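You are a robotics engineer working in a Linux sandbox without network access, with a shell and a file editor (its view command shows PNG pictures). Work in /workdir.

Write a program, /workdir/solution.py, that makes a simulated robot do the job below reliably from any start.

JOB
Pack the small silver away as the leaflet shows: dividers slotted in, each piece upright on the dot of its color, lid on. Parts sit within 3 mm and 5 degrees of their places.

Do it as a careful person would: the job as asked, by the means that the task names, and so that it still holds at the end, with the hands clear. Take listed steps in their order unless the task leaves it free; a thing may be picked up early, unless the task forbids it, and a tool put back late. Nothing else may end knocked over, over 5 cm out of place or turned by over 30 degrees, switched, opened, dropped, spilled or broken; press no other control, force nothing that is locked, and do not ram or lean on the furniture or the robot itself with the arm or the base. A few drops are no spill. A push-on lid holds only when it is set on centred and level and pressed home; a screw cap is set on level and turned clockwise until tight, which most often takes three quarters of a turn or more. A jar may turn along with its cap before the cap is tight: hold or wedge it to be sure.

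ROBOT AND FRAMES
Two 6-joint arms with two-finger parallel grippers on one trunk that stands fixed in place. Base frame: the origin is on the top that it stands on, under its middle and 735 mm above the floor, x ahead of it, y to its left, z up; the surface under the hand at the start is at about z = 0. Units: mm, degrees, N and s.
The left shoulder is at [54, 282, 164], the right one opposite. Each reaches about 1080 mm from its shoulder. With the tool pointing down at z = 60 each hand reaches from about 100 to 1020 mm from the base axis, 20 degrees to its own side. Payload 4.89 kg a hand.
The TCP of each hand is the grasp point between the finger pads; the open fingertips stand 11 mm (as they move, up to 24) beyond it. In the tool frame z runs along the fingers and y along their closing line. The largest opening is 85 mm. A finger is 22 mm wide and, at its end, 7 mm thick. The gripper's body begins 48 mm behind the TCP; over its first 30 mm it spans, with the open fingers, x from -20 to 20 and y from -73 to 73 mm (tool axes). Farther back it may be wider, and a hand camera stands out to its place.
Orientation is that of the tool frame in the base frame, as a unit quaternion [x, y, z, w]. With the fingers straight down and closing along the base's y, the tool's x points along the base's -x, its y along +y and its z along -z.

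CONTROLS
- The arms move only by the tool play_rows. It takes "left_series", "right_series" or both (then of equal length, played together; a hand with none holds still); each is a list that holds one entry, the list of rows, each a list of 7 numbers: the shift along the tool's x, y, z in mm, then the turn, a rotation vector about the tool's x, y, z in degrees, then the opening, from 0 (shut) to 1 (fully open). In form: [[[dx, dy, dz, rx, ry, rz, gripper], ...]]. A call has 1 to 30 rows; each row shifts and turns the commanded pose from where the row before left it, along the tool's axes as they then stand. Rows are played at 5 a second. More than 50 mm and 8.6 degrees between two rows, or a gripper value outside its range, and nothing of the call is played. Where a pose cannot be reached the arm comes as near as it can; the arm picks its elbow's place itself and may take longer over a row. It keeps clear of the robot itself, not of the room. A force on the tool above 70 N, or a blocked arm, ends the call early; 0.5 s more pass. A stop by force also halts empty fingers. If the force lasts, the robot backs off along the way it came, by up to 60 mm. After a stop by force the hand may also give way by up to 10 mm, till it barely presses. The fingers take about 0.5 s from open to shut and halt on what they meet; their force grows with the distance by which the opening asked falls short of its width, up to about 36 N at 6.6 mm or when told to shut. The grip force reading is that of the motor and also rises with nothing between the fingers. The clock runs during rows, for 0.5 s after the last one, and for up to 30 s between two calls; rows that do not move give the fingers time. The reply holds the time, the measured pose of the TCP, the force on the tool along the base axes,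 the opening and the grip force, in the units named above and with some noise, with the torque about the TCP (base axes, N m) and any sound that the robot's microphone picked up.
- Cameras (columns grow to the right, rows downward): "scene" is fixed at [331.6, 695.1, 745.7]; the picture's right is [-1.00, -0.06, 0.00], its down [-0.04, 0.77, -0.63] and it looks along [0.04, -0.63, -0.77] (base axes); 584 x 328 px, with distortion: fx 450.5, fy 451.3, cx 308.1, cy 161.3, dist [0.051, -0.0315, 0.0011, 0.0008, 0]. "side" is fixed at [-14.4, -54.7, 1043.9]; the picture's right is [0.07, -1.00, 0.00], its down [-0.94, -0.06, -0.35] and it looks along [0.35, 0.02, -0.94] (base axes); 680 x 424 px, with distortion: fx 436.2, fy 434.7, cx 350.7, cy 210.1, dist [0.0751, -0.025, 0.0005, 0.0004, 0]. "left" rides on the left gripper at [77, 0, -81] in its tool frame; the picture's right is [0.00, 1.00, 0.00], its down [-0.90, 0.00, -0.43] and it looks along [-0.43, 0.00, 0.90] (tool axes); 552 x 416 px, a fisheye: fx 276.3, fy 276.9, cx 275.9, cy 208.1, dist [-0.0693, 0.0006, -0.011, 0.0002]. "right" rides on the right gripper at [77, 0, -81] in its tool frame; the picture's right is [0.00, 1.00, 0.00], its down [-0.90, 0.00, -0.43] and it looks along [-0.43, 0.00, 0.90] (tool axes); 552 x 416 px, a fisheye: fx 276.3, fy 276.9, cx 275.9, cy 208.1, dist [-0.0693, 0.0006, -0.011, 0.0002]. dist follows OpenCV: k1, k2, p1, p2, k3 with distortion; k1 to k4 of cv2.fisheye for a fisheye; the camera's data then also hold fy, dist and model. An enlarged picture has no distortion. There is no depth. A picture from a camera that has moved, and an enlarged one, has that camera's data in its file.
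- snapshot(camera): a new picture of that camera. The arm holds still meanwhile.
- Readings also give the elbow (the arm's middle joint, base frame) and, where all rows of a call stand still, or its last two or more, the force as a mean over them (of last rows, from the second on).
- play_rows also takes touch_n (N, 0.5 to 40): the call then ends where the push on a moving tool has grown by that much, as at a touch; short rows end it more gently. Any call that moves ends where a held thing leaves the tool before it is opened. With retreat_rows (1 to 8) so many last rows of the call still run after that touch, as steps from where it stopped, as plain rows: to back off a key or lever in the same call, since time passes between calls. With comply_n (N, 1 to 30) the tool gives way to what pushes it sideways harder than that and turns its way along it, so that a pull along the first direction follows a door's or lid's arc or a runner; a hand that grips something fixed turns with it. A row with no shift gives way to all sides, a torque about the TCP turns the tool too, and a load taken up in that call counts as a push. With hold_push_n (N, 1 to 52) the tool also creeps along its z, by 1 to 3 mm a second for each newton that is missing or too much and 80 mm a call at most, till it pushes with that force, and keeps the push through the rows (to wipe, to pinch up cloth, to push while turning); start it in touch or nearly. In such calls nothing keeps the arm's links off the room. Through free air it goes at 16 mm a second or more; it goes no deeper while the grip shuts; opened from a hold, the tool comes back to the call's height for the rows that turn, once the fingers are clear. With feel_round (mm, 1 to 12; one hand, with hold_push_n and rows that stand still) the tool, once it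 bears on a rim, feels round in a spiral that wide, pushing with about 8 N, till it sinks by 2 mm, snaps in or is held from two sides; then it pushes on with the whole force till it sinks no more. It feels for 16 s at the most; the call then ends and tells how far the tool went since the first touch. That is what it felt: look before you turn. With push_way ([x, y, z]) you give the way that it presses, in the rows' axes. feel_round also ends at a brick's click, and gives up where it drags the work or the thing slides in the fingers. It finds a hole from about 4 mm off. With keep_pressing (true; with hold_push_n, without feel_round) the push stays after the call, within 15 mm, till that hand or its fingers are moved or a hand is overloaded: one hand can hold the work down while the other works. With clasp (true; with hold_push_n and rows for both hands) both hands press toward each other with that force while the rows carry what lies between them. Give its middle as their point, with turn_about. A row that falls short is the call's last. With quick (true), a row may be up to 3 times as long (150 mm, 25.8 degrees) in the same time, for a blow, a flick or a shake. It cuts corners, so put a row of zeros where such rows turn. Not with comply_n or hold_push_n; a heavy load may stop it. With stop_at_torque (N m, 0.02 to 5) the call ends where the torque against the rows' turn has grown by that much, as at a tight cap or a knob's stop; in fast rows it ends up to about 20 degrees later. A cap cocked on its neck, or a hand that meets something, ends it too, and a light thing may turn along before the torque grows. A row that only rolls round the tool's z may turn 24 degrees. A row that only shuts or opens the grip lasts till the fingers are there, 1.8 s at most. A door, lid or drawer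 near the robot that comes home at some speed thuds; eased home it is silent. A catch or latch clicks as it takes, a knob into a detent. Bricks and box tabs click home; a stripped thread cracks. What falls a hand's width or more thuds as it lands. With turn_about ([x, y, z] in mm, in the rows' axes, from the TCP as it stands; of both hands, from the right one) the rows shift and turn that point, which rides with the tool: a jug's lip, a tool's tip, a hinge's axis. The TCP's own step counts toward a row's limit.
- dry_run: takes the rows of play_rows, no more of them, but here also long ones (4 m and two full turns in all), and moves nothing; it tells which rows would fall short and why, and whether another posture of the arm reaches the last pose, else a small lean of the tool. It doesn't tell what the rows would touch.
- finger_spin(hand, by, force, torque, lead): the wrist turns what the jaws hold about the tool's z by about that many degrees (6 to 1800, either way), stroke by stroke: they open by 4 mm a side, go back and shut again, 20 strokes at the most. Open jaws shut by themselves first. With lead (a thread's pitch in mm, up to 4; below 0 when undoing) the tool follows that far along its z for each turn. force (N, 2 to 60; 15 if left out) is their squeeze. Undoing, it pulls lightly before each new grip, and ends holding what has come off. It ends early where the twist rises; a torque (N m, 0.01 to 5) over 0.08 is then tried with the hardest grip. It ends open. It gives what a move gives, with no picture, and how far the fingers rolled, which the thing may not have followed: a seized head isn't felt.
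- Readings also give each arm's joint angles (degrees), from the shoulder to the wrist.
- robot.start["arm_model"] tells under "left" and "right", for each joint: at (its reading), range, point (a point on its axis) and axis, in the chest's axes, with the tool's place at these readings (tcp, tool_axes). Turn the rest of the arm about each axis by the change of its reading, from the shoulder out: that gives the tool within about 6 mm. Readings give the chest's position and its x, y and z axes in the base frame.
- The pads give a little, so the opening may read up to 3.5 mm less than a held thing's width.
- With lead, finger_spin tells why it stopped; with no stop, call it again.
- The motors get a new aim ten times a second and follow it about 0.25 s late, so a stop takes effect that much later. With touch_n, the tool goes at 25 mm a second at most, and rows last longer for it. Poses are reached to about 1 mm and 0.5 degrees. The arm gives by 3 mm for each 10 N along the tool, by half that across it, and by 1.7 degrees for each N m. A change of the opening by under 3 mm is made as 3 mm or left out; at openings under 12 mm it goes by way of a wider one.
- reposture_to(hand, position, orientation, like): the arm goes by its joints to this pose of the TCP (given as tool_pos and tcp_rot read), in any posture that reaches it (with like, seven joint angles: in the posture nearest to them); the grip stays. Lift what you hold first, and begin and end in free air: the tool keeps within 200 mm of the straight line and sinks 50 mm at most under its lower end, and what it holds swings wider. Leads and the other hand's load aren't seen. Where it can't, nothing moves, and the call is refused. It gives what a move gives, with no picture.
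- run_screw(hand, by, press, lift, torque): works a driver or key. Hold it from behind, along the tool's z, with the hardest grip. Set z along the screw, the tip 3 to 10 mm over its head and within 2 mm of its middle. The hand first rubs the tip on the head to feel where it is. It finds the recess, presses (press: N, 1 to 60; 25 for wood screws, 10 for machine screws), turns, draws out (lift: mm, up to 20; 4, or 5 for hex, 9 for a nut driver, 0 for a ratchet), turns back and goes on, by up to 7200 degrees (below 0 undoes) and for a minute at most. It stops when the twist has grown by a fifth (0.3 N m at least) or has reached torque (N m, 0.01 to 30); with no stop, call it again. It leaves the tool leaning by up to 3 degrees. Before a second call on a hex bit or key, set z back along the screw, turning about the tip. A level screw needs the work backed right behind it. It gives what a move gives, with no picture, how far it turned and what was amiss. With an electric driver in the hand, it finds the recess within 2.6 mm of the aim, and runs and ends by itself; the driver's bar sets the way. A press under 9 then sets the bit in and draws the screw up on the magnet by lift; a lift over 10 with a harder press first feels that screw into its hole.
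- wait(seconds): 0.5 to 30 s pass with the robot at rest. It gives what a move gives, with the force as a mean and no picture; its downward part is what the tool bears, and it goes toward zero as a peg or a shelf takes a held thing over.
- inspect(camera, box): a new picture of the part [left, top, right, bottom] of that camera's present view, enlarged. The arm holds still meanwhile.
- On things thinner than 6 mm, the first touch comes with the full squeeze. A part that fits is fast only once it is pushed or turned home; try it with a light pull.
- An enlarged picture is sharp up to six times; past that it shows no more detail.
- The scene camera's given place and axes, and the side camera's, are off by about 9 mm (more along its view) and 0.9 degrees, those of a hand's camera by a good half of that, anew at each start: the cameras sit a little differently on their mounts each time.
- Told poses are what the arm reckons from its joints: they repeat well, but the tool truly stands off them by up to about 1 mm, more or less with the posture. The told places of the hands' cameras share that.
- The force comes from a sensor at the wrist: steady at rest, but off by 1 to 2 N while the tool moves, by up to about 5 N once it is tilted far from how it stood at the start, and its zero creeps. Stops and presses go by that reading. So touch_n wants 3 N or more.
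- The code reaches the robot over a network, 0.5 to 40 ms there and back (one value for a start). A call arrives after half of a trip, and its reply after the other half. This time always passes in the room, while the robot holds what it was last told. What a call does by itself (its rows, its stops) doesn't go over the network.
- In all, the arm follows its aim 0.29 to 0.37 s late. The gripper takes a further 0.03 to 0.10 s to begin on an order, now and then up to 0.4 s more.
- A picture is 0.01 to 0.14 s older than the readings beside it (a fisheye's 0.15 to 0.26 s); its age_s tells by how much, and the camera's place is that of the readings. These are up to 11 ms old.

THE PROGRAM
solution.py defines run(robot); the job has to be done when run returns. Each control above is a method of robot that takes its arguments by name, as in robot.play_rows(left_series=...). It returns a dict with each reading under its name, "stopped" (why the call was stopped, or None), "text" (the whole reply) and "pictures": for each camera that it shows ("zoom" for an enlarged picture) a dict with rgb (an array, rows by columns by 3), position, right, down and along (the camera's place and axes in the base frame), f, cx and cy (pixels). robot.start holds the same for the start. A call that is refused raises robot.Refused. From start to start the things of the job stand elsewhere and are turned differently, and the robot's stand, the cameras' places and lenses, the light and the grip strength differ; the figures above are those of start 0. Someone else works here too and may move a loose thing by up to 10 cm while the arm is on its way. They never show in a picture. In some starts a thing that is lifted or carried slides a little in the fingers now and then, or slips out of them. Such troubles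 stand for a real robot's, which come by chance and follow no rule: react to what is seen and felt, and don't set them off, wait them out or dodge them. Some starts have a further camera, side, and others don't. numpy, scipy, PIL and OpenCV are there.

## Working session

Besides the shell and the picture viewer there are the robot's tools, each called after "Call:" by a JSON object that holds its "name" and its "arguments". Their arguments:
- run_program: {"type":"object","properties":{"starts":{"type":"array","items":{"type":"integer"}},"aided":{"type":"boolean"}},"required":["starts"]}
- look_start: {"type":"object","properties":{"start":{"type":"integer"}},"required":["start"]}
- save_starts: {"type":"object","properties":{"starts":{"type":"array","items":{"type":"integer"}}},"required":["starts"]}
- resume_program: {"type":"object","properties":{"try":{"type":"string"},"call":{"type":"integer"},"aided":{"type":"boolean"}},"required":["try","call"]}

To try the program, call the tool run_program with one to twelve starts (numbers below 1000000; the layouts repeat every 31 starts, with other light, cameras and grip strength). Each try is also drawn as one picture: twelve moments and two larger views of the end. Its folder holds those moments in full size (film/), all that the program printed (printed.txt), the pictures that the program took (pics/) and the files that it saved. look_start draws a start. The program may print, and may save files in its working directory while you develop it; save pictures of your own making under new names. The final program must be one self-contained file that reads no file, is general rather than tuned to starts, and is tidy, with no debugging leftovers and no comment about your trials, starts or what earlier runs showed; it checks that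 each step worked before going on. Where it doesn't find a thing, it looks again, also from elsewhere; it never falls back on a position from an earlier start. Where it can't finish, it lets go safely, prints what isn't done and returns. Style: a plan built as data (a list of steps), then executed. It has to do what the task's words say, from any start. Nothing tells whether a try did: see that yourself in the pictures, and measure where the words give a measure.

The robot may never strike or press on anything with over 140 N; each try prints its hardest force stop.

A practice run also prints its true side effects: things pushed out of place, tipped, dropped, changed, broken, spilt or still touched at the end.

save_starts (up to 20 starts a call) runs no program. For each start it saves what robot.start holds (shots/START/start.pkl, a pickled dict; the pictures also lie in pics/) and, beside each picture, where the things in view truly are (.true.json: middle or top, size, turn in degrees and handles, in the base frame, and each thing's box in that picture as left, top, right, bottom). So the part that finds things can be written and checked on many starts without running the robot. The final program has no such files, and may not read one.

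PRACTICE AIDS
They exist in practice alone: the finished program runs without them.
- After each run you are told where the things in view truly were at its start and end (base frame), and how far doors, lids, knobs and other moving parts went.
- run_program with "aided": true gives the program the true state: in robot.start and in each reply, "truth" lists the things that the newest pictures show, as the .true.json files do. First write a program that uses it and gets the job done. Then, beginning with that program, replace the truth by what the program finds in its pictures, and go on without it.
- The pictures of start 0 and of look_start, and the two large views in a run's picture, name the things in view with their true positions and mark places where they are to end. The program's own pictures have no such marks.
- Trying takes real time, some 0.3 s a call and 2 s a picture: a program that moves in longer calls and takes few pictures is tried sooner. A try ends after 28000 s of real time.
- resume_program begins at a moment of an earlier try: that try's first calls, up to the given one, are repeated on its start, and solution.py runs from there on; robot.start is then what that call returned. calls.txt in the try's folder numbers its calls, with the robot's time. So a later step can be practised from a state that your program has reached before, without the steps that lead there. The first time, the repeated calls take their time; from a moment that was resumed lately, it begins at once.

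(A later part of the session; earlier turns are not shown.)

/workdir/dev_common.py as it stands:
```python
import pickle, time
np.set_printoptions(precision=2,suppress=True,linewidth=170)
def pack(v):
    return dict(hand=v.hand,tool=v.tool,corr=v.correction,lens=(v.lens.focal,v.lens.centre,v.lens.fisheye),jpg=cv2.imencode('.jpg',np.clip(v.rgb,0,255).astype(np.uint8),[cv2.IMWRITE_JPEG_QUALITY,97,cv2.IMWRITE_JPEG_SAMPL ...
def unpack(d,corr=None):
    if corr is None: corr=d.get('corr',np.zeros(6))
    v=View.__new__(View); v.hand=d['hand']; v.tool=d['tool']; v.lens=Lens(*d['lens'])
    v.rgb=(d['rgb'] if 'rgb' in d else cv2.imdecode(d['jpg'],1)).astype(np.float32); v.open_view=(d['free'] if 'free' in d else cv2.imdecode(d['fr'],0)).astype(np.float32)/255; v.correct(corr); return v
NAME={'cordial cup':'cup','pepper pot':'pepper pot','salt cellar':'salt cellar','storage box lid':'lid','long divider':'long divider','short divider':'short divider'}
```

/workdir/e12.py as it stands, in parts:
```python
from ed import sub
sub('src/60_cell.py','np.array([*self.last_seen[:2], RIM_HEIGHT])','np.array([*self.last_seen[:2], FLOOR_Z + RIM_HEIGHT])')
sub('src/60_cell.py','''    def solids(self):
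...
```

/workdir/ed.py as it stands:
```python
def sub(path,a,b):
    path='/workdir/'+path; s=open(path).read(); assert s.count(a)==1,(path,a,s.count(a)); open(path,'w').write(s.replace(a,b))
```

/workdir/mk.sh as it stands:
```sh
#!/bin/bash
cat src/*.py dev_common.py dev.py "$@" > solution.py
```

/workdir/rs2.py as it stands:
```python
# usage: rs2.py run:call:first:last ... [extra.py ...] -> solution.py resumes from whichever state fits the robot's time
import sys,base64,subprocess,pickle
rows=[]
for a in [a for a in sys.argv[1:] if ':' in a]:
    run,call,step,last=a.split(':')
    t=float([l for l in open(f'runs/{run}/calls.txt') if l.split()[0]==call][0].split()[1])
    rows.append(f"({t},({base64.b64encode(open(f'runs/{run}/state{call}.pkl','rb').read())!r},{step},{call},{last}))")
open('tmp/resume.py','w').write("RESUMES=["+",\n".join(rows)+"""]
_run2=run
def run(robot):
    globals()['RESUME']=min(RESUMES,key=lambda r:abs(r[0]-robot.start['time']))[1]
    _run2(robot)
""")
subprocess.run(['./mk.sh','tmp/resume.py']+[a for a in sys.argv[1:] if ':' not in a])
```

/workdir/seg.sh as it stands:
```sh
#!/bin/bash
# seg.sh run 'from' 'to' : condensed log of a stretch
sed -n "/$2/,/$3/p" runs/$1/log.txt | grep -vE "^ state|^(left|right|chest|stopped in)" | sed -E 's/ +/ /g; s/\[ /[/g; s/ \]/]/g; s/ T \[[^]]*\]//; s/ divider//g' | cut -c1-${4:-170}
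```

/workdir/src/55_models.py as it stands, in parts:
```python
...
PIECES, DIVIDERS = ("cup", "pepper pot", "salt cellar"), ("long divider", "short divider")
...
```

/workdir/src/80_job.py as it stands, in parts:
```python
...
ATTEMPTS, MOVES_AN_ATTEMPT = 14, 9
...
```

Call:
{"name": "resume_program", "arguments": {"try": "035_start140", "call": 308, "aided": true}}

```text
start 140: the program crashed; ended at 497 s after 19 calls; force stops 0; side effects: none; picture: runs/037_start140/film.png
truly, at the start (base frame, mm): long divider middle [315.0, 257.0, 23.0], turned 0.0 degrees; short divider middle [240.0, 317.0, 23.0], turned 0.0 degrees; short divider middle [240.0, 377.0, 23.0], turned 0.0 degrees; short divider middle [390.0, 317.0, 23.0], turned 0.0 degrees; short divider middle [390.0, 377.0, 23.0], turned 0.0 degrees; salt cellar middle [48.0, -201.0, 24.0], turned -113.0 degrees; cordial cup middle [169.0, -174.0, 36.0], turned 4.0 degrees; cordial cup middle [397.0, -243.0, 36.0], turned 83.0 degrees; cordial cup middle [351.0, -158.0, 36.0], turned -90.0 degrees; pepper pot middle [299.0, -190.0, 36.0], turned 1.0 degrees; pepper pot middle [385.0, -301.0, 36.0], turned -91.0 degrees; cordial cup middle [232.0, -383.0, 18.0], turned 3.0 degrees; salt cellar middle [429.0, -158.0, 32.0], turned -90.0 degrees; storage box lid middle [403.0, 47.0, 52.0], turned -90.0 degrees; silver box leaflet middle [594.0, 38.0, 133.0], turned -92.0 degrees
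truly, at the end (base frame, mm): long divider middle [235.0, 48.0, 35.0], turned -90.0 degrees; short divider middle [235.0, -39.0, 35.0], turned 0.0 degrees; short divider middle [240.0, 377.0, 23.0], turned 0.0 degrees; short divider middle [267.0, 65.0, 63.0], turned 0.0 degrees; short divider middle [390.0, 377.0, 23.0], turned 0.0 degrees; salt cellar middle [48.0, -201.0, 24.0], turned -113.0 degrees; cordial cup middle [169.0, -174.0, 36.0], turned 4.0 degrees; cordial cup middle [397.0, -243.0, 36.0], turned 83.0 degrees; cordial cup middle [351.0, -158.0, 36.0], turned -90.0 degrees; pepper pot middle [299.0, -190.0, 36.0], turned 1.0 degrees; pepper pot middle [385.0, -301.0, 36.0], turned -91.0 degrees; cordial cup middle [95.0, 29.0, 28.0], turned -61.0 degrees; cordial cup middle [232.0, -383.0, 18.0], turned 3.0 degrees; cordial cup middle [93.0, -130.0, 28.0], turned -116.0 degrees; salt cellar middle [429.0, -158.0, 32.0], turned -90.0 degrees; storage box lid middle [403.0, 47.0, 52.0], turned -90.0 degrees
Traceback (most recent call last):
  File "solution.py", line 2793, in run
    _run2(robot)
    ~~~~~^^^^^^^
  File "solution.py", line 2785, in run
    final_run(spy)
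    ~~~~~~~~~^^^^^
  File "solution.py", line 2654, in run
    if not packer.carry_out(step):
           ~~~~~~~~~~~~~~~~^^^^^^
  File "solution.py", line 2768, in carry
    log('==',step.name,f'c{spy.n} {time.time()-t0:.0f}s'); return co(self,step)
                                                                  ~~^^^^^^^^^^^
  File "solution.py", line 2627, in carry_out
    step.action(self, *step.details)
    ~~~~~~~~~~~^^^^^^^^^^^^^^^^^^^^^
  File "solution.py", line 2574, in pack
    self.catch_up()
    ~~~~~~~~~~~~~^^
  File "solution.py", line 2570, in catch_up
    self.find_missing()
    ~~~~~~~~~~~~~~~~~^^
  File "solution.py", line 1858, in find_missing
    self.take_stock(self.look(ring, 300, (16, 26), 3, zoom=False))
    ~~~~~~~~~~~~~~~^^^^^^^^^^^^^^^^^^^^^^^^^^^^^^^^^^^^^^^^^^^^^^^
  File "solution.py", line 2760, in take
    ks[0]+=1; pickle.dump(dict(views=[pack(v) for v in views],state=state_of(self)),open(f'stock{ks[0]}.pkl','wb')); log(f' stock{ks[0]} c{spy.n}',len(views),self.missing()); ts(self,views)
                                                                                                                                                                               ~~^^^^^^^^^^^^
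  File "solution.py", line 1835, in take_stock
    self.look_into(kind, things)
    ~~~~~~~~~~~~~~^^^^^^^^^^^^^^
  File "solution.py", line 1849, in look_into
    if self.examine(thing) and self.has_room(thing):
       ~~~~~~~~~~~~^^^^^^^
  File "solution.py", line 1818, in examine
    if self.measure(thing, views, enough):
       ~~~~~~~~~~~~^^^^^^^^^^^^^^^^^^^^^^
  File "solution.py", line 1795, in measure
    return self.measure_divider(thing, views, enough)
           ~~~~~~~~~~~~~~~~~~~~^^^^^^^^^^^^^^^^^^^^^^
  File "solution.py", line 1779, in measure_divider
    finds = search_divider(model, views, thing.centre, self.supports(thing), 40, [pose] * (share > 0.5))
                                                                                 ~~~~~~~^~~~~~~~~~~~~~~
TypeError: can't multiply sequence by non-int of type 'numpy.bool'
```

Call:
{"name": "resume_program", "arguments": {"try": "035_start141", "call": 440, "aided": true}}

```text
start 141: the program crashed; ended at 668 s after 17 calls; force stops 0; side effects: none; picture: runs/038_start141/film.png
truly, at the start (base frame, mm): long divider middle [315.0, 157.0, 23.0], turned 0.0 degrees; short divider middle [240.0, 217.0, 23.0], turned 0.0 degrees; short divider middle [240.0, 277.0, 23.0], turned 0.0 degrees; short divider middle [390.0, 217.0, 23.0], turned 0.0 degrees; short divider middle [390.0, 277.0, 23.0], turned 0.0 degrees; salt cellar middle [317.0, -329.0, 32.0], turned 99.0 degrees; cordial cup middle [47.0, -236.0, 28.0], turned 161.0 degrees; cordial cup middle [411.0, -366.0, 36.0], turned 105.0 degrees; cordial cup middle [351.0, -258.0, 36.0], turned -90.0 degrees; pepper pot middle [189.0, -252.0, 36.0], turned 103.0 degrees; pepper pot middle [449.0, -429.0, 36.0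], turned 157.0 degrees; cordial cup middle [60.0, -118.0, 28.0], turned 178.0 degrees; cordial cup middle [228.0, -428.0, 36.0], turned -57.0 degrees; cordial cup middle [263.0, -262.0, 36.0], turned 70.0 degrees; salt cellar middle [458.0, -269.0, 32.0], turned -95.0 degrees; storage box lid middle [403.0, -53.0, 52.0], turned -90.0 degrees
truly, at the end (base frame, mm): long divider middle [235.0, -53.0, 35.0], turned -90.0 degrees; short divider middle [235.0, -140.0, 35.0], turned 0.0 degrees; short divider middle [235.0, -82.0, 35.0], turned 0.0 degrees; short divider middle [367.0, 143.0, 23.0], turned 0.0 degrees; short divider middle [293.0, 71.0, 63.0], turned 0.0 degrees; salt cellar middle [317.0, -329.0, 32.0], turned 99.0 degrees; cordial cup middle [47.0, -236.0, 28.0], turned 161.0 degrees; cordial cup middle [411.0, -366.0, 36.0], turned 105.0 degrees; cordial cup middle [351.0, -258.0, 36.0], turned -90.0 degrees; pepper pot middle [189.0, -252.0, 36.0], turned 103.0 degrees; pepper pot middle [449.0, -429.0, 36.0], turned 157.0 degrees; cordial cup middle [60.0, -118.0, 28.0], turned 178.0 degrees; cordial cup middle [228.0, -428.0, 36.0], turned -57.0 degrees; cordial cup middle [263.0, -262.0, 36.0], turned 69.0 degrees; salt cellar middle [458.0, -269.0, 32.0], turned -95.0 degrees; storage box lid middle [403.0, -53.0, 52.0], turned -90.0 degrees
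Traceback (most recent call last):
  File "solution.py", line 2793, in run
    _run2(robot)
    ~~~~~^^^^^^^
  File "solution.py", line 2785, in run
    final_run(spy)
    ~~~~~~~~~^^^^^
  File "solution.py", line 2654, in run
    if not packer.carry_out(step):
           ~~~~~~~~~~~~~~~~^^^^^^
  File "solution.py", line 2768, in carry
    log('==',step.name,f'c{spy.n} {time.time()-t0:.0f}s'); return co(self,step)
                                                                  ~~^^^^^^^^^^^
  File "solution.py", line 2627, in carry_out
    step.action(self, *step.details)
    ~~~~~~~~~~~^^^^^^^^^^^^^^^^^^^^^
  File "solution.py", line 2574, in pack
    self.catch_up()
    ~~~~~~~~~~~~~^^
  File "solution.py", line 2570, in catch_up
    self.find_missing()
    ~~~~~~~~~~~~~~~~~^^
  File "solution.py", line 1858, in find_missing
    self.take_stock(self.look(ring, 300, (16, 26), 3, zoom=False))
    ~~~~~~~~~~~~~~~^^^^^^^^^^^^^^^^^^^^^^^^^^^^^^^^^^^^^^^^^^^^^^^
  File "solution.py", line 2760, in take
    ks[0]+=1; pickle.dump(dict(views=[pack(v) for v in views],state=state_of(self)),open(f'stock{ks[0]}.pkl','wb')); log(f' stock{ks[0]} c{spy.n}',len(views),self.missing()); ts(self,views)
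                                                                                                                                                                               ~~^^^^^^^^^^^^
  File "solution.py", line 1835, in take_stock
    self.look_into(kind, things)
    ~~~~~~~~~~~~~~^^^^^^^^^^^^^^
  File "solution.py", line 1849, in look_into
    if self.examine(thing) and self.has_room(thing):
       ~~~~~~~~~~~~^^^^^^^
  File "solution.py", line 1818, in examine
    if self.measure(thing, views, enough):
       ~~~~~~~~~~~~^^^^^^^^^^^^^^^^^^^^^^
  File "solution.py", line 1795, in measure
    return self.measure_divider(thing, views, enough)
           ~~~~~~~~~~~~~~~~~~~~^^^^^^^^^^^^^^^^^^^^^^
  File "solution.py", line 1779, in measure_divider
    finds = search_divider(model, views, thing.centre, self.supports(thing), 40, [pose] * (share > 0.5))
                                                                                 ~~~~~~~^~~~~~~~~~~~~~~
TypeError: can't multiply sequence by non-int of type 'numpy.bool'
```

Call:
{"name": "resume_program", "arguments": {"try": "035_start139", "call": 313, "aided": true}}

```text
start 139: the program ran to its end; ended at 985 s after 317 calls; force stops 0; side effects: none; picture: runs/039_start139/film.png
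truly, at the start (base frame, mm): long divider middle [315.0, 257.0, 23.0], turned 0.0 degrees; short divider middle [240.0, 317.0, 23.0], turned 0.0 degrees; short divider middle [240.0, 377.0, 23.0], turned 0.0 degrees; short divider middle [390.0, 317.0, 23.0], turned 0.0 degrees; short divider middle [390.0, 377.0, 23.0], turned 0.0 degrees; salt cellar middle [217.0, -244.0, 32.0], turned -40.0 degrees; cordial cup middle [81.0, -92.0, 28.0], turned -168.0 degrees; cordial cup middle [428.0, -327.0, 36.0], turned -135.0 degrees; cordial cup middle [351.0, -158.0, 36.0], turned -90.0 degrees; pepper pot middle [139.0, -225.0, 32.0], turned -9.0 degrees; pepper pot middle [314.0, -344.0, 36.0], turned 71.0 degrees; cordial cup middle [109.0, -285.0, 18.0], turned 79.0 degrees; cordial cup middle [248.0, -312.0, 36.0], turned -141.0 degrees; cordial cup middle [222.0, -143.0, 36.0], turned 11.0 degrees; salt cellar middle [425.0, -178.0, 32.0], turned -135.0 degrees; storage box lid middle [403.0, 47.0, 52.0], turned -90.0 degrees
truly, at the end (base frame, mm): long divider middle [236.0, 47.0, 35.0], turned -90.0 degrees; short divider middle [236.0, -40.0, 35.0], turned 0.0 degrees; short divider middle [236.0, 76.0, 35.0], turned 180.0 degrees; short divider middle [236.0, 18.0, 35.0], turned 0.0 degrees; short divider middle [236.0, 134.0, 35.0], turned 0.0 degrees; salt cellar middle [217.0, -244.0, 32.0], turned -41.0 degrees; cordial cup middle [81.0, -92.0, 28.0], turned -168.0 degrees; cordial cup middle [428.0, -327.0, 36.0], turned -135.0 degrees; cordial cup middle [351.0, -158.0, 36.0], turned -90.0 degrees; pepper pot middle [139.0, -225.0, 32.0], turned -9.0 degrees; pepper pot middle [314.0, -344.0, 36.0], turned 71.0 degrees; cordial cup middle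 [109.0, -285.0, 18.0], turned 79.0 degrees; cordial cup middle [248.0, -312.0, 36.0], turned -141.0 degrees; cordial cup middle [222.0, -143.0, 36.0], turned 11.0 degrees; salt cellar middle [425.0, -178.0, 32.0], turned -135.0 degrees; storage box lid middle [403.0, 47.0, 52.0], turned -90.0 degrees
The box is packed and its lid is on.
```

```bash
cd /workdir && python3 - <<'EOF'
from ed import sub
sub('src/60_cell.py','[pose] * (share > 0.5))','[pose])')
EOF
cat runs/039_start139/log.txt | grep -E '^!!|^==|search|plan_|stand_up|next_move|put_back' | cut -c1-170; python3 rs2.py 035_start138:187:1:2 035_start140:308:3:6 035_start141:440:4:6
```

```text
== pack short divider 1 of 4 c315 2s
  search c324 6s reach 140 0.58 [268. 210.  20.] y-179 p-2 r0 | 0.34 [258. 202.  63.] y-180 p0 r0 | 0.25 [246. 191.  35.] y-179 p0 r40
 next_move c336 0.0s short divider [267.52 209.98  23.  ] tilt 0 -> None
 put_back c368 17.0s done
 stand_up c368 27.1s done
 next_move c375 0.0s short divider [240.09 316.56  23.  ] tilt 0 -> right cost 8.0/5.0 slant 0 legs 2 goals 1 [235.18 -40.5   34.92]
== pack short divider 2 of 4 c452 127s
 next_move c459 0.0s short divider [390.78 316.34  23.  ] tilt 0 -> right cost 7.0/4.1 slant 0 legs 2 goals 1 [235.23  17.5   34.92]
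== pack short divider 3 of 4 c511 182s
 next_move c518 0.0s short divider [240.72 376.26  23.  ] tilt 0 -> right cost 8.8/5.7 slant 0 legs 2 goals 1 [235.28  75.5   34.92]
== pack short divider 4 of 4 c571 242s
 next_move c578 0.1s short divider [390.84 376.21  23.  ] tilt 0 -> right cost 7.7/4.6 slant 0 legs 2 goals 1 [235.34 133.5   34.92]
!! The box is packed and its lid is on.
```

Call:
{"name": "resume_program", "arguments": {"try": "035_start138", "call": 187, "aided": true}}

```text
start 138: the program ran to its end; ended at 448 s after 77 calls; force stops 0; side effects: none; picture: runs/040_start138/film.png
truly, at the start (base frame, mm): long divider middle [315.0, 157.0, 23.0], turned 0.0 degrees; short divider middle [240.0, 217.0, 23.0], turned 0.0 degrees; short divider middle [240.0, 277.0, 23.0], turned 0.0 degrees; short divider middle [390.0, 217.0, 23.0], turned 0.0 degrees; short divider middle [390.0, 277.0, 23.0], turned 0.0 degrees; salt cellar middle [193.0, -390.0, 32.0], turned -1.0 degrees; cordial cup middle [120.0, -241.0, 19.0], turned 74.0 degrees; cordial cup middle [350.0, -443.0, 36.0], turned -22.0 degrees; cordial cup middle [352.0, -273.0, 36.0], turned 73.0 degrees; pepper pot middle [84.0, -144.0, 28.0], turned -6.0 degrees; pepper pot middle [461.0, -389.0, 36.0], turned 157.0 degrees; cordial cup middle [3.0, -298.0, 28.0], turned -157.0 degrees; cordial cup middle [261.0, -447.0, 36.0], turned -69.0 degrees; cordial cup middle [351.0, -333.0, 36.0], turned -90.0 degrees; salt cellar middle [429.0, -258.0, 32.0], turned -90.0 degrees; storage box lid middle [403.0, -53.0, 52.0], turned -90.0 degrees
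truly, at the end (base frame, mm): long divider middle [235.0, -52.0, 35.0], turned -90.0 degrees; short divider middle [240.0, 217.0, 23.0], turned 0.0 degrees; short divider middle [240.0, 277.0, 23.0], turned 0.0 degrees; short divider middle [390.0, 217.0, 23.0], turned 0.0 degrees; short divider middle [390.0, 277.0, 23.0], turned 0.0 degrees; salt cellar middle [193.0, -390.0, 32.0], turned -1.0 degrees; cordial cup middle [120.0, -241.0, 19.0], turned 74.0 degrees; cordial cup middle [350.0, -443.0, 36.0], turned -22.0 degrees; cordial cup middle [352.0, -273.0, 36.0], turned 73.0 degrees; pepper pot middle [84.0, -144.0, 28.0], turned -6.0 degrees; pepper pot middle [461.0, -389.0, 36.0], turned 157.0 degrees; cordial cup middle [3.0, -298.0, 28.0], turned -157.0 degrees; cordial cup middle [261.0, -447.0, 36.0], turned -69.0 degrees; cordial cup middle [351.0, -333.0, 36.0], turned -90.0 degrees; salt cellar middle [429.0, -258.0, 32.0], turned -90.0 degrees; storage box lid middle [403.0, -53.0, 52.0], turned -90.0 degrees
The box is packed and its lid is on.
```

Call:
{"name": "resume_program", "arguments": {"try": "035_start140", "call": 308, "aided": true}}

```text
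start 140: the program ran to its end; ended at 826 s after 229 calls; force stops 0; side effects: none; picture: runs/041_start140/film.png
truly, at the start (base frame, mm): long divider middle [315.0, 257.0, 23.0], turned 0.0 degrees; short divider middle [240.0, 317.0, 23.0], turned 0.0 degrees; short divider middle [240.0, 377.0, 23.0], turned 0.0 degrees; short divider middle [390.0, 317.0, 23.0], turned 0.0 degrees; short divider middle [390.0, 377.0, 23.0], turned 0.0 degrees; salt cellar middle [48.0, -201.0, 24.0], turned -113.0 degrees; cordial cup middle [169.0, -174.0, 36.0], turned 4.0 degrees; cordial cup middle [397.0, -243.0, 36.0], turned 83.0 degrees; cordial cup middle [351.0, -158.0, 36.0], turned -90.0 degrees; pepper pot middle [299.0, -190.0, 36.0], turned 1.0 degrees; pepper pot middle [385.0, -301.0, 36.0], turned -91.0 degrees; cordial cup middle [232.0, -383.0, 18.0], turned 3.0 degrees; salt cellar middle [429.0, -158.0, 32.0], turned -90.0 degrees; storage box lid middle [403.0, 47.0, 52.0], turned -90.0 degrees; silver box leaflet middle [594.0, 38.0, 133.0], turned -92.0 degrees
truly, at the end (base frame, mm): long divider middle [236.0, 48.0, 35.0], turned -90.0 degrees; short divider middle [235.0, -40.0, 35.0], turned 0.0 degrees; short divider middle [235.0, 76.0, 35.0], turned 0.0 degrees; short divider middle [236.0, 18.0, 35.0], turned 0.0 degrees; short divider middle [236.0, 134.0, 35.0], turned 0.0 degrees; salt cellar middle [48.0, -201.0, 24.0], turned -113.0 degrees; cordial cup middle [169.0, -174.0, 36.0], turned 4.0 degrees; cordial cup middle [397.0, -243.0, 36.0], turned 83.0 degrees; cordial cup middle [351.0, -158.0, 36.0], turned -90.0 degrees; pepper pot middle [299.0, -190.0, 36.0], turned 1.0 degrees; pepper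 pot middle [385.0, -301.0, 36.0], turned -91.0 degrees; cordial cup middle [95.0, 29.0, 28.0], turned -61.0 degrees; cordial cup middle [232.0, -383.0, 18.0], turned 3.0 degrees; cordial cup middle [93.0, -130.0, 28.0], turned -116.0 degrees; salt cellar middle [429.0, -158.0, 32.0], turned -90.0 degrees; storage box lid middle [403.0, 47.0, 52.0], turned -90.0 degrees
The box is packed and its lid is on.
```

Call:
{"name": "resume_program", "arguments": {"try": "035_start141", "call": 440, "aided": true}}

```text
start 141: the program ran to its end; ended at 901 s after 175 calls; force stops 0; side effects: none; picture: runs/042_start141/film.png
truly, at the start (base frame, mm): long divider middle [315.0, 157.0, 23.0], turned 0.0 degrees; short divider middle [240.0, 217.0, 23.0], turned 0.0 degrees; short divider middle [240.0, 277.0, 23.0], turned 0.0 degrees; short divider middle [390.0, 217.0, 23.0], turned 0.0 degrees; short divider middle [390.0, 277.0, 23.0], turned 0.0 degrees; salt cellar middle [317.0, -329.0, 32.0], turned 99.0 degrees; cordial cup middle [47.0, -236.0, 28.0], turned 161.0 degrees; cordial cup middle [411.0, -366.0, 36.0], turned 105.0 degrees; cordial cup middle [351.0, -258.0, 36.0], turned -90.0 degrees; pepper pot middle [189.0, -252.0, 36.0], turned 103.0 degrees; pepper pot middle [449.0, -429.0, 36.0], turned 157.0 degrees; cordial cup middle [60.0, -118.0, 28.0], turned 178.0 degrees; cordial cup middle [228.0, -428.0, 36.0], turned -57.0 degrees; cordial cup middle [263.0, -262.0, 36.0], turned 70.0 degrees; salt cellar middle [458.0, -269.0, 32.0], turned -95.0 degrees; storage box lid middle [403.0, -53.0, 52.0], turned -90.0 degrees
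truly, at the end (base frame, mm): long divider middle [236.0, -52.0, 35.0], turned -90.0 degrees; short divider middle [235.0, -139.0, 35.0], turned 0.0 degrees; short divider middle [235.0, -82.0, 35.0], turned 0.0 degrees; short divider middle [236.0, 34.0, 35.0], turned 0.0 degrees; short divider middle [235.0, -24.0, 35.0], turned 0.0 degrees; salt cellar middle [317.0, -329.0, 32.0], turned 99.0 degrees; cordial cup middle [47.0, -236.0, 28.0], turned 161.0 degrees; cordial cup middle [411.0, -366.0, 36.0], turned 105.0 degrees; cordial cup middle [351.0, -258.0, 36.0], turned -90.0 degrees; pepper pot middle [189.0, -252.0, 36.0], turned 103.0 degrees; pepper pot middle [449.0, -429.0, 36.0], turned 157.0 degrees; cordial cup middle [60.0, -118.0, 28.0], turned 178.0 degrees; cordial cup middle [228.0, -428.0, 36.0], turned -57.0 degrees; cordial cup middle [263.0, -262.0, 36.0], turned 69.0 degrees; salt cellar middle [458.0, -269.0, 32.0], turned -95.0 degrees; storage box lid middle [403.0, -53.0, 52.0], turned -90.0 degrees
The box is packed and its lid is on.
```

```bash
cd /workdir && for r in 040_start138 041_start140 042_start141; do echo "--- $r"; grep -E '^!!|^==|search|plan_|stand_up|next_move|put_back|slab s.*tt=[1-9]|slab l.*z|confirm' runs/$r/log.txt | sed -E 's/ +/ /g' | cut -c1-150 | head -14; done; cat > dv.py <<'EOF'
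DROP_KINDS=DIVIDERS; LAST_STEP=6; DROP_P=0.7; DROP_MAX=4; PER_STEP=1; ATTEMPTS=7
EOF
./mk.sh drop3.py dv.py
```

```text
--- 040_start138
== pack long divider 1 of 1 c189 1s
 search c198 23s reach 140 0.31 [334. -61. 56.] y-89 p-2 r10 | 0.23 [262. -12. 50.] y-70 p8 r5
 search c204 7s reach 40 0.39 [255. -1. 61.] y110 p0 r0 | 0.29 [327. -58. 60.] y90 p0 r45
 search c210 6s reach 40 0.38 [257. -9. 61.] y110 p-1 r0 | 0.22 [323. -47. 28.] y90 p1 r40
 next_move c210 0.1s long divider [257.88 -8.62 60.64] tilt 0 -> right cost 0.8/0.3 slant 0 legs 2 goals 1 [234.88 -53.09 34.91]
 fit5 c214 confirm long divider sh=0.71 at=[257.9 -8.5 60.6] mv=0.1/0.0 t=0.1 y=109.9 err=[-0.1 0.5 -0.4] tt=0
 fit6 c224 confirm long divider sh=0.50 at=[257.9 -8.6 60.6] mv=0.0/0.0 t=0.1 y=109.9 err=[-0.1 0.4 -0.4] tt=0
!! The box is packed and its lid is on.
--- 041_start140
== pack short divider 2 of 4 c310 1s
 search c321 10s reach 140 0.25 [270. 63. 65.] y-1 p0 r5 | 0.24 [330. 8. 18.] y90 p2 r10 | 0.22 [336. -43. 57.] y92 p-13 r10
 fit1 c327 slab short divider sh=0.56 at=[176.2 -35.1 69.9] mv=18.5/5.7 t=89.5 y=-90.1 err=[-58.8 3.9 34.9] tt=1
 search c327 2s reach 40 
 fit2 c333 slab short divider sh=0.30 at=[176.3 -31.8 69.9] mv=18.9/5.7 t=89.4 y=-90.2 err=[-58.7 7.2 34.9] tt=1
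 search c333 5s reach 40 
 fit4 c339 slab short divider sh=0.11 at=[238.5 16.4 23. ] mv=12.9/1.4 t=0.0 y=-1.5 err=[ 3.5 55.4 -12. ] tt=1
 search c339 2s reach 40 0.23 [183. 69. 55.] y-90 p28 r0 | 0.21 [269. 64. 62.] y1 p-3 r0
 fit6 c345 slab short divider sh=0.10 at=[238.5 20.2 23.4] mv=12.8/6.7 t=6.6 y=-1.3 err=[ 3.5 59.2 -11.6] tt=1
 search c345 6s reach 40 0.23 [269. 64. 62.] y-180 p4 r0
 fit8 c351 slab short divider sh=0.30 at=[237.8 76.5 39.2] mv=4.5/35.9 t=35.9 y=-1.3 err=[-29.2 11.5 -23.8] tt=4
 search c351 2s reach 40 0.37 [268. 64. 63.] y179 p5 r0
 fit10 c357 slab short divider sh=0.71 at=[267.5 64.2 63.1] mv=0.2/0.0 t=3.8 y=179.8 err=[ 0.5 -0.8 0.1] tt=4
 search c357 2s reach 40 0.40 [268. 64. 63.] y180 p4 r0
--- 042_start141
== pack short divider 3 of 4 c442 1s
 search c451 11s reach 140 0.48 [293. 71. 64.] y-180 p-31 r0
 fit1 c457 slab short divider sh=0.88 at=[292.3 70.8 62.6] mv=1.6/0.7 t=31.6 y=179.7 err=[-0.7 -0.2 -0.4] tt=32
 search c457 2s reach 40 0.47 [292. 71. 63.] y180 p-32 r0
 fit2 c463 slab short divider sh=0.86 at=[292.2 71.1 62.6] mv=0.3/0.2 t=31.5 y=179.7 err=[-0.8 0.1 -0.4] tt=32
 search c463 2s reach 40 0.48 [292. 71. 63.] y180 p-32 r0
 next_move c463 0.1s short divider [292.2 71.07 62.56] tilt 32 -> right cost 4.6/1.3 slant 0 legs 2 goals 1 [234.82 -24.05 34.63]
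 fit3 c467 confirm short divider sh=0.99 at=[292.4 70.9 62.6] mv=0.2/0.1 t=31.5 y=179.8 err=[-0.6 -0.1 -0.4] tt=32
 fit4 c477 confirm short divider sh=0.92 at=[292.8 70.6 62.6] mv=0.6/0.0 t=31.5 y=179.8 err=[-0.2 -0.4 -0.4] tt=32
== pack short divider 4 of 4 c517 79s
 next_move c524 0.0s short divider [367.56 142.61 23. ] tilt 0 -> None
 fit8 c528 confirm short divider sh=1.00 at=[367.2 142.4 23. ] mv=0.4/0.1 t=0.0 y=179.7 err=[ 0.2 -0.6 0. ] tt=0
 fit9 c538 confirm short divider sh=0.99 at=[367.3 142.1 23. ] mv=0.4/0.0 t=0.0 y=179.7 err=[ 0.3 -0.9 0. ] tt=0
 put_back c556 14.9s done
```

Call:
{"name": "run_program", "arguments": {"starts": [142,143,144,145], "aided": true}}

```text
start 142: the program ran to its end; ended at 1553 s after 895 calls; force stops 0; side effects: none; picture: runs/043_start142/film.png
truly, at the start (base frame, mm): long divider middle [315.0, 257.0, 23.0], turned 0.0 degrees; short divider middle [240.0, 317.0, 23.0], turned 0.0 degrees; short divider middle [240.0, 377.0, 23.0], turned 0.0 degrees; short divider middle [390.0, 317.0, 23.0], turned 0.0 degrees; short divider middle [390.0, 377.0, 23.0], turned 0.0 degrees; salt cellar middle [341.0, -219.0, 32.0], turned 72.0 degrees; cordial cup middle [276.0, -258.0, 36.0], turned -21.0 degrees; cordial cup middle [389.0, -346.0, 36.0], turned 28.0 degrees; cordial cup middle [351.0, -158.0, 36.0], turned -90.0 degrees; pepper pot middle [103.0, -88.0, 28.0], turned -133.0 degrees; pepper pot middle [431.0, -286.0, 36.0], turned -87.0 degrees; cordial cup middle [2.0, -172.0, 28.0], turned 146.0 degrees; cordial cup middle [175.0, -340.0, 36.0], turned 22.0 degrees; cordial cup middle [246.0, -178.0, 36.0], turned -89.0 degrees; salt cellar middle [429.0, -158.0, 32.0], turned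 -90.0 degrees; storage box lid middle [403.0, 47.0, 52.0], turned -90.0 degrees
truly, at the end (base frame, mm): long divider middle [236.0, 47.0, 35.0], turned -90.0 degrees; short divider middle [236.0, -41.0, 35.0], turned 0.0 degrees; short divider middle [236.0, 76.0, 35.0], turned 0.0 degrees; short divider middle [236.0, 18.0, 35.0], turned 0.0 degrees; short divider middle [236.0, 134.0, 35.0], turned 0.0 degrees; salt cellar middle [341.0, -219.0, 32.0], turned 72.0 degrees; cordial cup middle [276.0, -258.0, 36.0], turned -21.0 degrees; cordial cup middle [389.0, -346.0, 36.0], turned 28.0 degrees; cordial cup middle [351.0, -158.0, 36.0], turned -90.0 degrees; pepper pot middle [103.0, -88.0, 28.0], turned -133.0 degrees; pepper pot middle [431.0, -286.0, 36.0], turned -87.0 degrees; cordial cup middle [2.0, -172.0, 28.0], turned 146.0 degrees; cordial cup middle [175.0, -340.0, 36.0], turned 22.0 degrees; cordial cup middle [246.0, -178.0, 36.0], turned -89.0 degrees; salt cellar middle [429.0, -158.0, 32.0], turned -90.0 degrees; storage box lid middle [403.0, 47.0, 52.0], turned -90.0 degrees
pack long divider 1 of 1: INJECTED drop at [244.  63. 149.] lid False box True
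pack short divider 2 of 4: INJECTED drop at [281.  88. 147.] lid False box True
pack short divider 3 of 4: INJECTED drop at [254. 158. 143.] lid False box True
pack short divider 4 of 4: INJECTED drop at [236. 134. 129.] lid False box True
pack short divider 4 of 4: the short divider sticks to the box
The box is packed and its lid is on.

start 143: the program ran to its end; ended at 1563 s after 973 calls; force stops 0; side effects: none; picture: runs/043_start143/film.png
truly, at the start (base frame, mm): long divider middle [315.0, 257.0, 23.0], turned 0.0 degrees; short divider middle [240.0, 317.0, 23.0], turned 0.0 degrees; short divider middle [240.0, 377.0, 23.0], turned 0.0 degrees; short divider middle [390.0, 317.0, 23.0], turned 0.0 degrees; short divider middle [390.0, 377.0, 23.0], turned 0.0 degrees; salt cellar middle [214.0, -291.0, 32.0], turned 121.0 degrees; cordial cup middle [118.0, -54.0, 28.0], turned -164.0 degrees; cordial cup middle [461.0, -272.0, 36.0], turned -171.0 degrees; cordial cup middle [351.0, -158.0, 36.0], turned -90.0 degrees; pepper pot middle [51.0, -92.0, 28.0], turned 155.0 degrees; pepper pot middle [386.0, -374.0, 32.0], turned 177.0 degrees; cordial cup middle [191.0, -191.0, 36.0], turned -42.0 degrees; cordial cup middle [273.0, -308.0, 36.0], turned -90.0 degrees; cordial cup middle [284.0, -197.0, 36.0], turned -156.0 degrees; salt cellar middle [429.0, -158.0, 32.0], turned -90.0 degrees; storage box lid middle [403.0, 47.0, 52.0], turned -90.0 degrees
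truly, at the end (base frame, mm): long divider middle [235.0, 48.0, 35.0], turned -90.0 degrees; short divider middle [235.0, -40.0, 35.0], turned 0.0 degrees; short divider middle [255.0, 148.0, 50.0], turned -1.0 degrees; short divider middle [235.0, 18.0, 35.0], turned 0.0 degrees; short divider middle [390.0, 377.0, 23.0], turned 0.0 degrees; salt cellar middle [214.0, -291.0, 32.0], turned 121.0 degrees; cordial cup middle [418.0, -320.0, 36.0], turned -149.0 degrees; cordial cup middle [461.0, -272.0, 36.0], turned -171.0 degrees; cordial cup middle [351.0, -158.0, 36.0], turned -90.0 degrees; pepper pot middle [51.0, -92.0, 28.0], turned 155.0 degrees; pepper pot middle [386.0, -374.0, 32.0], turned 177.0 degrees; cordial cup middle [191.0, -191.0, 36.0], turned -42.0 degrees; cordial cup middle [273.0, -308.0, 36.0], turned -90.0 degrees; cordial cup middle [284.0, -197.0, 36.0], turned -156.0 degrees; salt cellar middle [429.0, -158.0, 32.0], turned -90.0 degrees; storage box lid middle [403.0, 47.0, 52.0], turned -90.0 degrees
pack short divider 1 of 4: INJECTED drop at [272. 155. 159.] lid False box True
pack short divider 3 of 4: INJECTED drop at [235.  76. 129.] lid False box True
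pack short divider 3 of 4: no way for the left arm
pack short divider 3 of 4: no way for the left arm
pack short divider 3 of 4: no way for the left arm
pack short divider 3 of 4: no way for the left arm
pack short divider 3 of 4: no way for the left arm
pack short divider 3 of 4: no way for the left arm
Not done: pack short divider 3 of 4; pack short divider 4 of 4

start 144: the program ran to its end; ended at 1187 s after 748 calls; force stops 0; side effects: none; picture: runs/043_start144/film.png
truly, at the start (base frame, mm): long divider middle [315.0, 157.0, 23.0], turned 0.0 degrees; short divider middle [240.0, 217.0, 23.0], turned 0.0 degrees; short divider middle [240.0, 277.0, 23.0], turned 0.0 degrees; short divider middle [390.0, 217.0, 23.0], turned 0.0 degrees; short divider middle [390.0, 277.0, 23.0], turned 0.0 degrees; salt cellar middle [216.0, -328.0, 32.0], turned -122.0 degrees; cordial cup middle [78.0, -118.0, 28.0], turned -90.0 degrees; cordial cup middle [426.0, -407.0, 36.0], turned -126.0 degrees; cordial cup middle [351.0, -258.0, 36.0], turned -90.0 degrees; pepper pot middle [20.0, -203.0, 28.0], turned 134.0 degrees; pepper pot middle [493.0, -333.0, 32.0], turned 76.0 degrees; cordial cup middle [287.0, -266.0, 36.0], turned 16.0 degrees; cordial cup middle [217.0, -396.0, 36.0], turned -60.0 degrees; cordial cup middle [351.0, -333.0, 36.0], turned -90.0 degrees; salt cellar middle [426.0, -270.0, 32.0], turned -159.0 degrees; storage box lid middle [403.0, -53.0, 52.0], turned -90.0 degrees
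truly, at the end (base frame, mm): long divider middle [235.0, -53.0, 35.0], turned -90.0 degrees; short divider middle [235.0, -140.0, 35.0], turned 0.0 degrees; short divider middle [235.0, -24.0, 35.0], turned 0.0 degrees; short divider middle [235.0, -82.0, 35.0], turned 0.0 degrees; short divider middle [236.0, 34.0, 35.0], turned 0.0 degrees; salt cellar middle [216.0, -328.0, 32.0], turned -122.0 degrees; cordial cup middle [78.0, -118.0, 28.0], turned -90.0 degrees; cordial cup middle [426.0, -407.0, 36.0], turned -126.0 degrees; cordial cup middle [351.0, -258.0, 36.0], turned -90.0 degrees; pepper pot middle [20.0, -203.0, 28.0], turned 134.0 degrees; pepper pot middle [493.0, -333.0, 32.0], turned 77.0 degrees; cordial cup middle [287.0, -266.0, 36.0], turned 16.0 degrees; cordial cup middle [217.0, -396.0, 36.0], turned -60.0 degrees; cordial cup middle [351.0, -333.0, 36.0], turned -90.0 degrees; salt cellar middle [426.0, -270.0, 32.0], turned -159.0 degrees; storage box lid middle [403.0, -53.0, 52.0], turned -90.0 degrees
pack long divider 1 of 1: the long divider does not go down
pack short divider 1 of 4: INJECTED drop at [259. -80. 150.] lid False box True
pack short divider 2 of 4: INJECTED drop at [340.  43. 136.] lid True box False
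pack short divider 3 of 4: INJECTED drop at [249.  29. 142.] lid False box True
The box is packed and its lid is on.

start 145: the program ran to its end; ended at 2439 s after 1646 calls; force stops 0; side effects: none; picture: runs/043_start145/film.png
truly, at the start (base frame, mm): long divider middle [315.0, 257.0, 23.0], turned 0.0 degrees; short divider middle [240.0, 317.0, 23.0], turned 0.0 degrees; short divider middle [240.0, 377.0, 23.0], turned 0.0 degrees; short divider middle [390.0, 317.0, 23.0], turned 0.0 degrees; short divider middle [390.0, 377.0, 23.0], turned 0.0 degrees; salt cellar middle [295.0, -190.0, 32.0], turned -84.0 degrees; cordial cup middle [27.0, -155.0, 28.0], turned 143.0 degrees; cordial cup middle [382.0, -304.0, 36.0], turned -165.0 degrees; cordial cup middle [351.0, -158.0, 36.0], turned -90.0 degrees; pepper pot middle [196.0, -248.0, 36.0], turned 74.0 degrees; pepper pot middle [458.0, -344.0, 36.0], turned -171.0 degrees; cordial cup middle [178.0, -186.0, 36.0], turned -167.0 degrees; cordial cup middle [226.0, -311.0, 36.0], turned 61.0 degrees; cordial cup middle [351.0, -233.0, 36.0], turned -90.0 degrees; salt cellar middle [429.0, -158.0, 32.0], turned -90.0 degrees; storage box lid middle [403.0, 47.0, 52.0], turned -90.0 degrees
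truly, at the end (base frame, mm): long divider middle [235.0, 48.0, 35.0], turned -90.0 degrees; short divider middle [235.0, -39.0, 35.0], turned 0.0 degrees; short divider middle [240.0, 393.0, 17.0], turned 0.0 degrees; short divider middle [264.0, 63.0, 63.0], turned 0.0 degrees; short divider middle [390.0, 377.0, 23.0], turned 0.0 degrees; salt cellar middle [295.0, -190.0, 32.0], turned -84.0 degrees; cordial cup middle [27.0, -155.0, 28.0], turned 143.0 degrees; cordial cup middle [382.0, -304.0, 36.0], turned -165.0 degrees; cordial cup middle [351.0, -158.0, 36.0], turned -90.0 degrees; pepper pot middle [196.0, -248.0, 36.0], turned 74.0 degrees; pepper pot middle [458.0, -344.0, 36.0], turned -171.0 degrees; cordial cup middle [178.0, -186.0, 36.0], turned -167.0 degrees; cordial cup middle [226.0, -311.0, 36.0], turned 61.0 degrees; cordial cup middle [351.0, -233.0, 36.0], turned -90.0 degrees; salt cellar middle [429.0, -158.0, 32.0], turned -90.0 degrees; storage box lid middle [403.0, 47.0, 52.0], turned -90.0 degrees
pack short divider 2 of 4: INJECTED drop at [235.  18. 129.] lid False box True
pack short divider 2 of 4: the short divider is not between the fingers
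pack short divider 2 of 4: the short divider does not stay in its place
STOP 947 stopped in row 5 (right hand): the held thing left the tool; the commanded pose is now the measured one
pack short divider 2 of 4: the right arm was stopped in row 5 (right hand): the held thing left the tool; the commanded pose is now the measured one
STOP 1130 stopped in row 6 (right hand): the held thing left the tool; the commanded pose is now the measured one
pack short divider 2 of 4: the right arm was stopped in row 6 (right hand): the held thing left the tool; the commanded pose is now the measured one
STOP 1271 stopped in row 16 (right hand): the held thing left the tool; the commanded pose is now the measured one
pack short divider 2 of 4: the right arm was stopped in row 16 (right hand): the held thing left the tool; the commanded pose is now the measured one
pack short divider 2 of 4: the short divider does not stay in its place
Not done: pack short divider 2 of 4; pack short divider 3 of 4; pack short divider 4 of 4
```

```bash
cd /workdir; ./seg.sh 043_start143 "== pack short divider 3" "== take" 170 | head -60
```

```text
== pack short 3 of 4 c474 762s
 fit41 c481 slab short sh=0.95 at=[240.3 377.3 23.] mv=0.3/0.2 t=0.0 y=180.0 err=[0.3 0.3 0.] tt=0
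 next_move c481 0.1s short [240.32 377.32 23.] tilt 0 -> right cost 8.7/5.3 slant 0 legs 2 goals 1 [235.5 76.39 35.07]
 fit42 c486 confirm short sh=1.00 at=[240.4 377. 23.] mv=0.3/0.0 t=0.0 y=-180.0 err=[0.4 -0. 0.] tt=0
 fit43 c496 confirm short sh=0.98 at=[240.4 376.9 23.] mv=0.0/0.0 t=0.0 y=180.0 err=[0.4 -0.1 0.] tt=0
 pick c498 19.7s opening 2.9 F [-0.2 -0.6 0.]
!! pack short 3 of 4: INJECTED drop at [235. 76. 129.] lid False box True
 fit44 c509 slab lid sh=0.84 at=[403.8 47.4 40.] mv=0.4/0.0 t=0.0 y=-90.0 err=[0.8 0.4 -0.] tt=0
 fit_box c522 0.8s [0.04 0.28 0.04] 0.04 sh=0.87
 find_box c522 18.9s [235.11 47.31 20.03] 0.02
 stock3 c531 3 Counter({'short': 1})
 search c531 13s reach 140 0.40 [253. 147. 48.] y-180 p-3 r80 | 0.37 [110. 148. 33.] y172 p-24 r20 | 0.31 [85. 151. 21.] y176 p-11 r20
 candidates c531 17.7s short [252. 146. 51.5]90? [254. 146. 51.5]90? [252.77 147.33 48.48]80? [178. -10. 51.5]90? [109.53 148.19 32.56]31? [178. 76. 51.5]90? [500. -162. 
 fit45 c537 slab short sh=0.74 at=[250.8 147.5 50.5] mv=2.2/6.6 t=95.0 y=-178.3 err=[-0.2 1.5 -0.5] tt=90
 search c537 2s reach 40 0.41 [251. 147. 52.] y2 p-3 r85 | 0.28 [242. 155. 36.] y1 p-4 r40 | 0.27 [188. 106. 34.] y-89 p4 r15
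 fit46 c537 measure_divider short sh=0.75 at=[250.8 147.5 50.5] mv=1.2/1.2 t=85.0 y=1.7 err=[-0.2 1.5 -0.5] tt=90
 fit47 c543 slab short sh=0.74 at=[250.5 147.5 50.6] mv=0.3/0.2 t=95.2 y=-178.4 err=[-0.5 1.5 -0.4] tt=90
 search c543 2s reach 40 0.41 [250. 147. 52.] y2 p-4 r85 | 0.27 [184. 130. 40.] y-90 p27 r10 | 0.25 [183. 109. 24.] y-90 p3 r10
 fit48 c543 measure_divider short sh=0.71 at=[250.4 147.5 53.1] mv=1.3/1.9 t=83.3 y=1.7 err=[-0.6 1.5 2.1] tt=90
 plan_passing c543 1.4s tilt 83 pinches 52 right pinch -45 w 30.1 cost 1.2/6.5 take 15 at [335.45 329.26 175.]
 fit49 c551 confirm short sh=0.87 at=[249.8 146.9 53.1] mv=0.8/0.1 t=83.3 y=1.7 err=[-1.2 0.9 2.1] tt=90
 fit50 c561 confirm short sh=0.64 at=[248.8 146.7 53.1] mv=1.0/0.1 t=83.3 y=1.8 err=[-2.2 0.7 2.1] tt=90
 pull_free c565 2.6s free -0.4 now [-0.4 0.3 -0.9]
 pick c566 29.9s opening 30.0 F [-0.3 0.5 -0.8]
 dry 576 left hand would fall short: row 20, 21, 22, 23 (row 20: the arm would meet the other arm; short by 21.0 mm and 4.0 degrees; no clear posture reaches the last pos
 dry 577 left hand would fall short: row 21, 22, 23, 24 (row 21: the arm would meet the other arm; short by 11.0 mm and 2.0 degrees; no clear posture reaches the last pos
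 dry 578 left hand would fall short: row 22, 23, 24, 25, 26 (row 22: the arm would meet the other arm; short by 10.0 mm and 2.0 degrees; no clear posture reaches the last
 dry 579 left hand would fall short: row 22, 23, 24, 25, 26 (row 22: the arm would meet the other arm; short by 5.0 mm and 1.0 degrees; no clear posture reaches the last 
 dry 580 left hand would fall short: row 20, 21, 22, 23, 24 (row 20: the arm would meet the other arm; short by 19.0 mm and 3.0 degrees; no clear posture reaches the last
!! pack short 3 of 4: no way for the left arm
 call 592 {'touch_n': 5} pos [206.0, 145.7, 71.5] F [0.1, 0.0, 0.8] touch []
 lower c592 13.1s short -0.3 goal [248.84 146.68 53.15] 1.81
 put_back c594 19.8s done
 fit51 c601 slab lid sh=0.85 at=[403.4 47.4 40.] mv=0.4/0.1 t=0.0 y=-90.0 err=[0.4 0.4 -0.] tt=0
 fit_box c614 0.6s [0.1 0.27 0.04] 0.04 sh=0.97
 find_box c614 17.2s [235.11 47.31 20.03] 0.02
 fit52 c620 slab short sh=0.71 at=[251.6 147.8 50.4] mv=3.3/11.6 t=95.0 y=1.5 err=[-0.4 0.8 0.4] tt=90
 search c620 2s reach 40 0.37 [252. 147. 50.] y1 p-5 r85 | 0.25 [254. 135. 29.] y3 p-2 r65 | 0.24 [183. 113. 29.] y-91 p5 r10
 fit53 c620 measure_divider short sh=0.74 at=[251.8 146.3 50.3] mv=0.8/1.6 t=85.1 y=1.5 err=[-0.2 -0.7 0.3] tt=90
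 plan_passing c620 1.2s tilt 85 pinches 52 right pinch -45 w 30.1 cost 1.2/6.2 take 15 at [335.45 329.26 175.]
 fit54 c628 confirm short sh=0.88 at=[252.1 147.3 50.3] mv=1.1/0.1 t=85.1 y=1.4 err=[0.1 0.3 0.3] tt=90
 fit55 c638 confirm short sh=0.80 at=[252.7 147.2 50.3] mv=0.6/0.1 t=85.1 y=1.3 err=[0.7 0.2 0.3] tt=90
 pull_free c642 2.7s free -0.1 now [-0.7 -0.3 -0.3]
 pick c643 28.9s opening 30.0 F [-0.3 -0.1 -0.2]
 dry 653 left hand would fall short: row 20, 21, 22, 23 (row 20: the arm would meet the other arm; short by 11.0 mm and 2.0 degrees; no clear posture reaches the last pos
 dry 654 left hand would fall short: row 22, 23, 24 (row 22: the arm would meet the other arm; short by 35.0 mm and 6.0 degrees; no clear posture reaches the last pose fr
 dry 655 left hand would fall short: row 23, 24, 25, 26 (row 23: the arm would meet the other arm; short by 30.0 mm and 6.0 degrees; no clear posture reaches the last pos
 dry 656 left hand would fall short: row 23, 24, 25, 26 (row 23: the arm would meet the other arm; short by 26.0 mm and 5.0 degrees; no clear posture reaches the last pos
 dry 657 left hand would fall short: row 20, 21, 22, 23, 24 (row 20: the arm would meet the other arm; short by 9.0 mm and 2.0 degrees; no clear posture reaches the last 
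!! pack short 3 of 4: no way for the left arm
 call 669 {'touch_n': 5} pos [208.4, 146.5, 68.9] F [-0.2, 0.2, 1.3] touch []
 lower c669 14.4s short -0.1 goal [252.68 147.23 50.27] 1.32
 put_back c671 20.2s done
 fit56 c678 slab lid sh=0.84 at=[403.3 47.4 40.] mv=0.1/0.1 t=0.0 y=-90.1 err=[0.3 0.4 -0.] tt=0
 fit_box c691 0.5s [0.17 0.25 0.04] 0.01 sh=0.96
 find_box c691 16.9s [235.11 47.31 20.03] 0.02
 fit57 c697 slab short sh=0.71 at=[252.9 147.8 50.7] mv=1.0/10.2 t=95.4 y=0.7 err=[-0.1 0.8 0.7] tt=90
 search c697 2s reach 40 0.37 [252. 147. 51.] y0 p-4 r90 | 0.23 [183. 128. 35.] y-90 p6 r5 | 0.22 [245. 136. 28.] y1 p-4 r70
 fit58 c697 measure_divider short sh=0.73 at=[252.9 146.3 50.4] mv=0.9/4.7 t=94.7 y=0.8 err=[-0.1 -0.7 0.4] tt=90
 plan_passing c697 1.2s tilt 85 pinches 52 right pinch 45 w 30.1 cost 1.2/6.3 take -15 at [335.45 329.26 175.]
```

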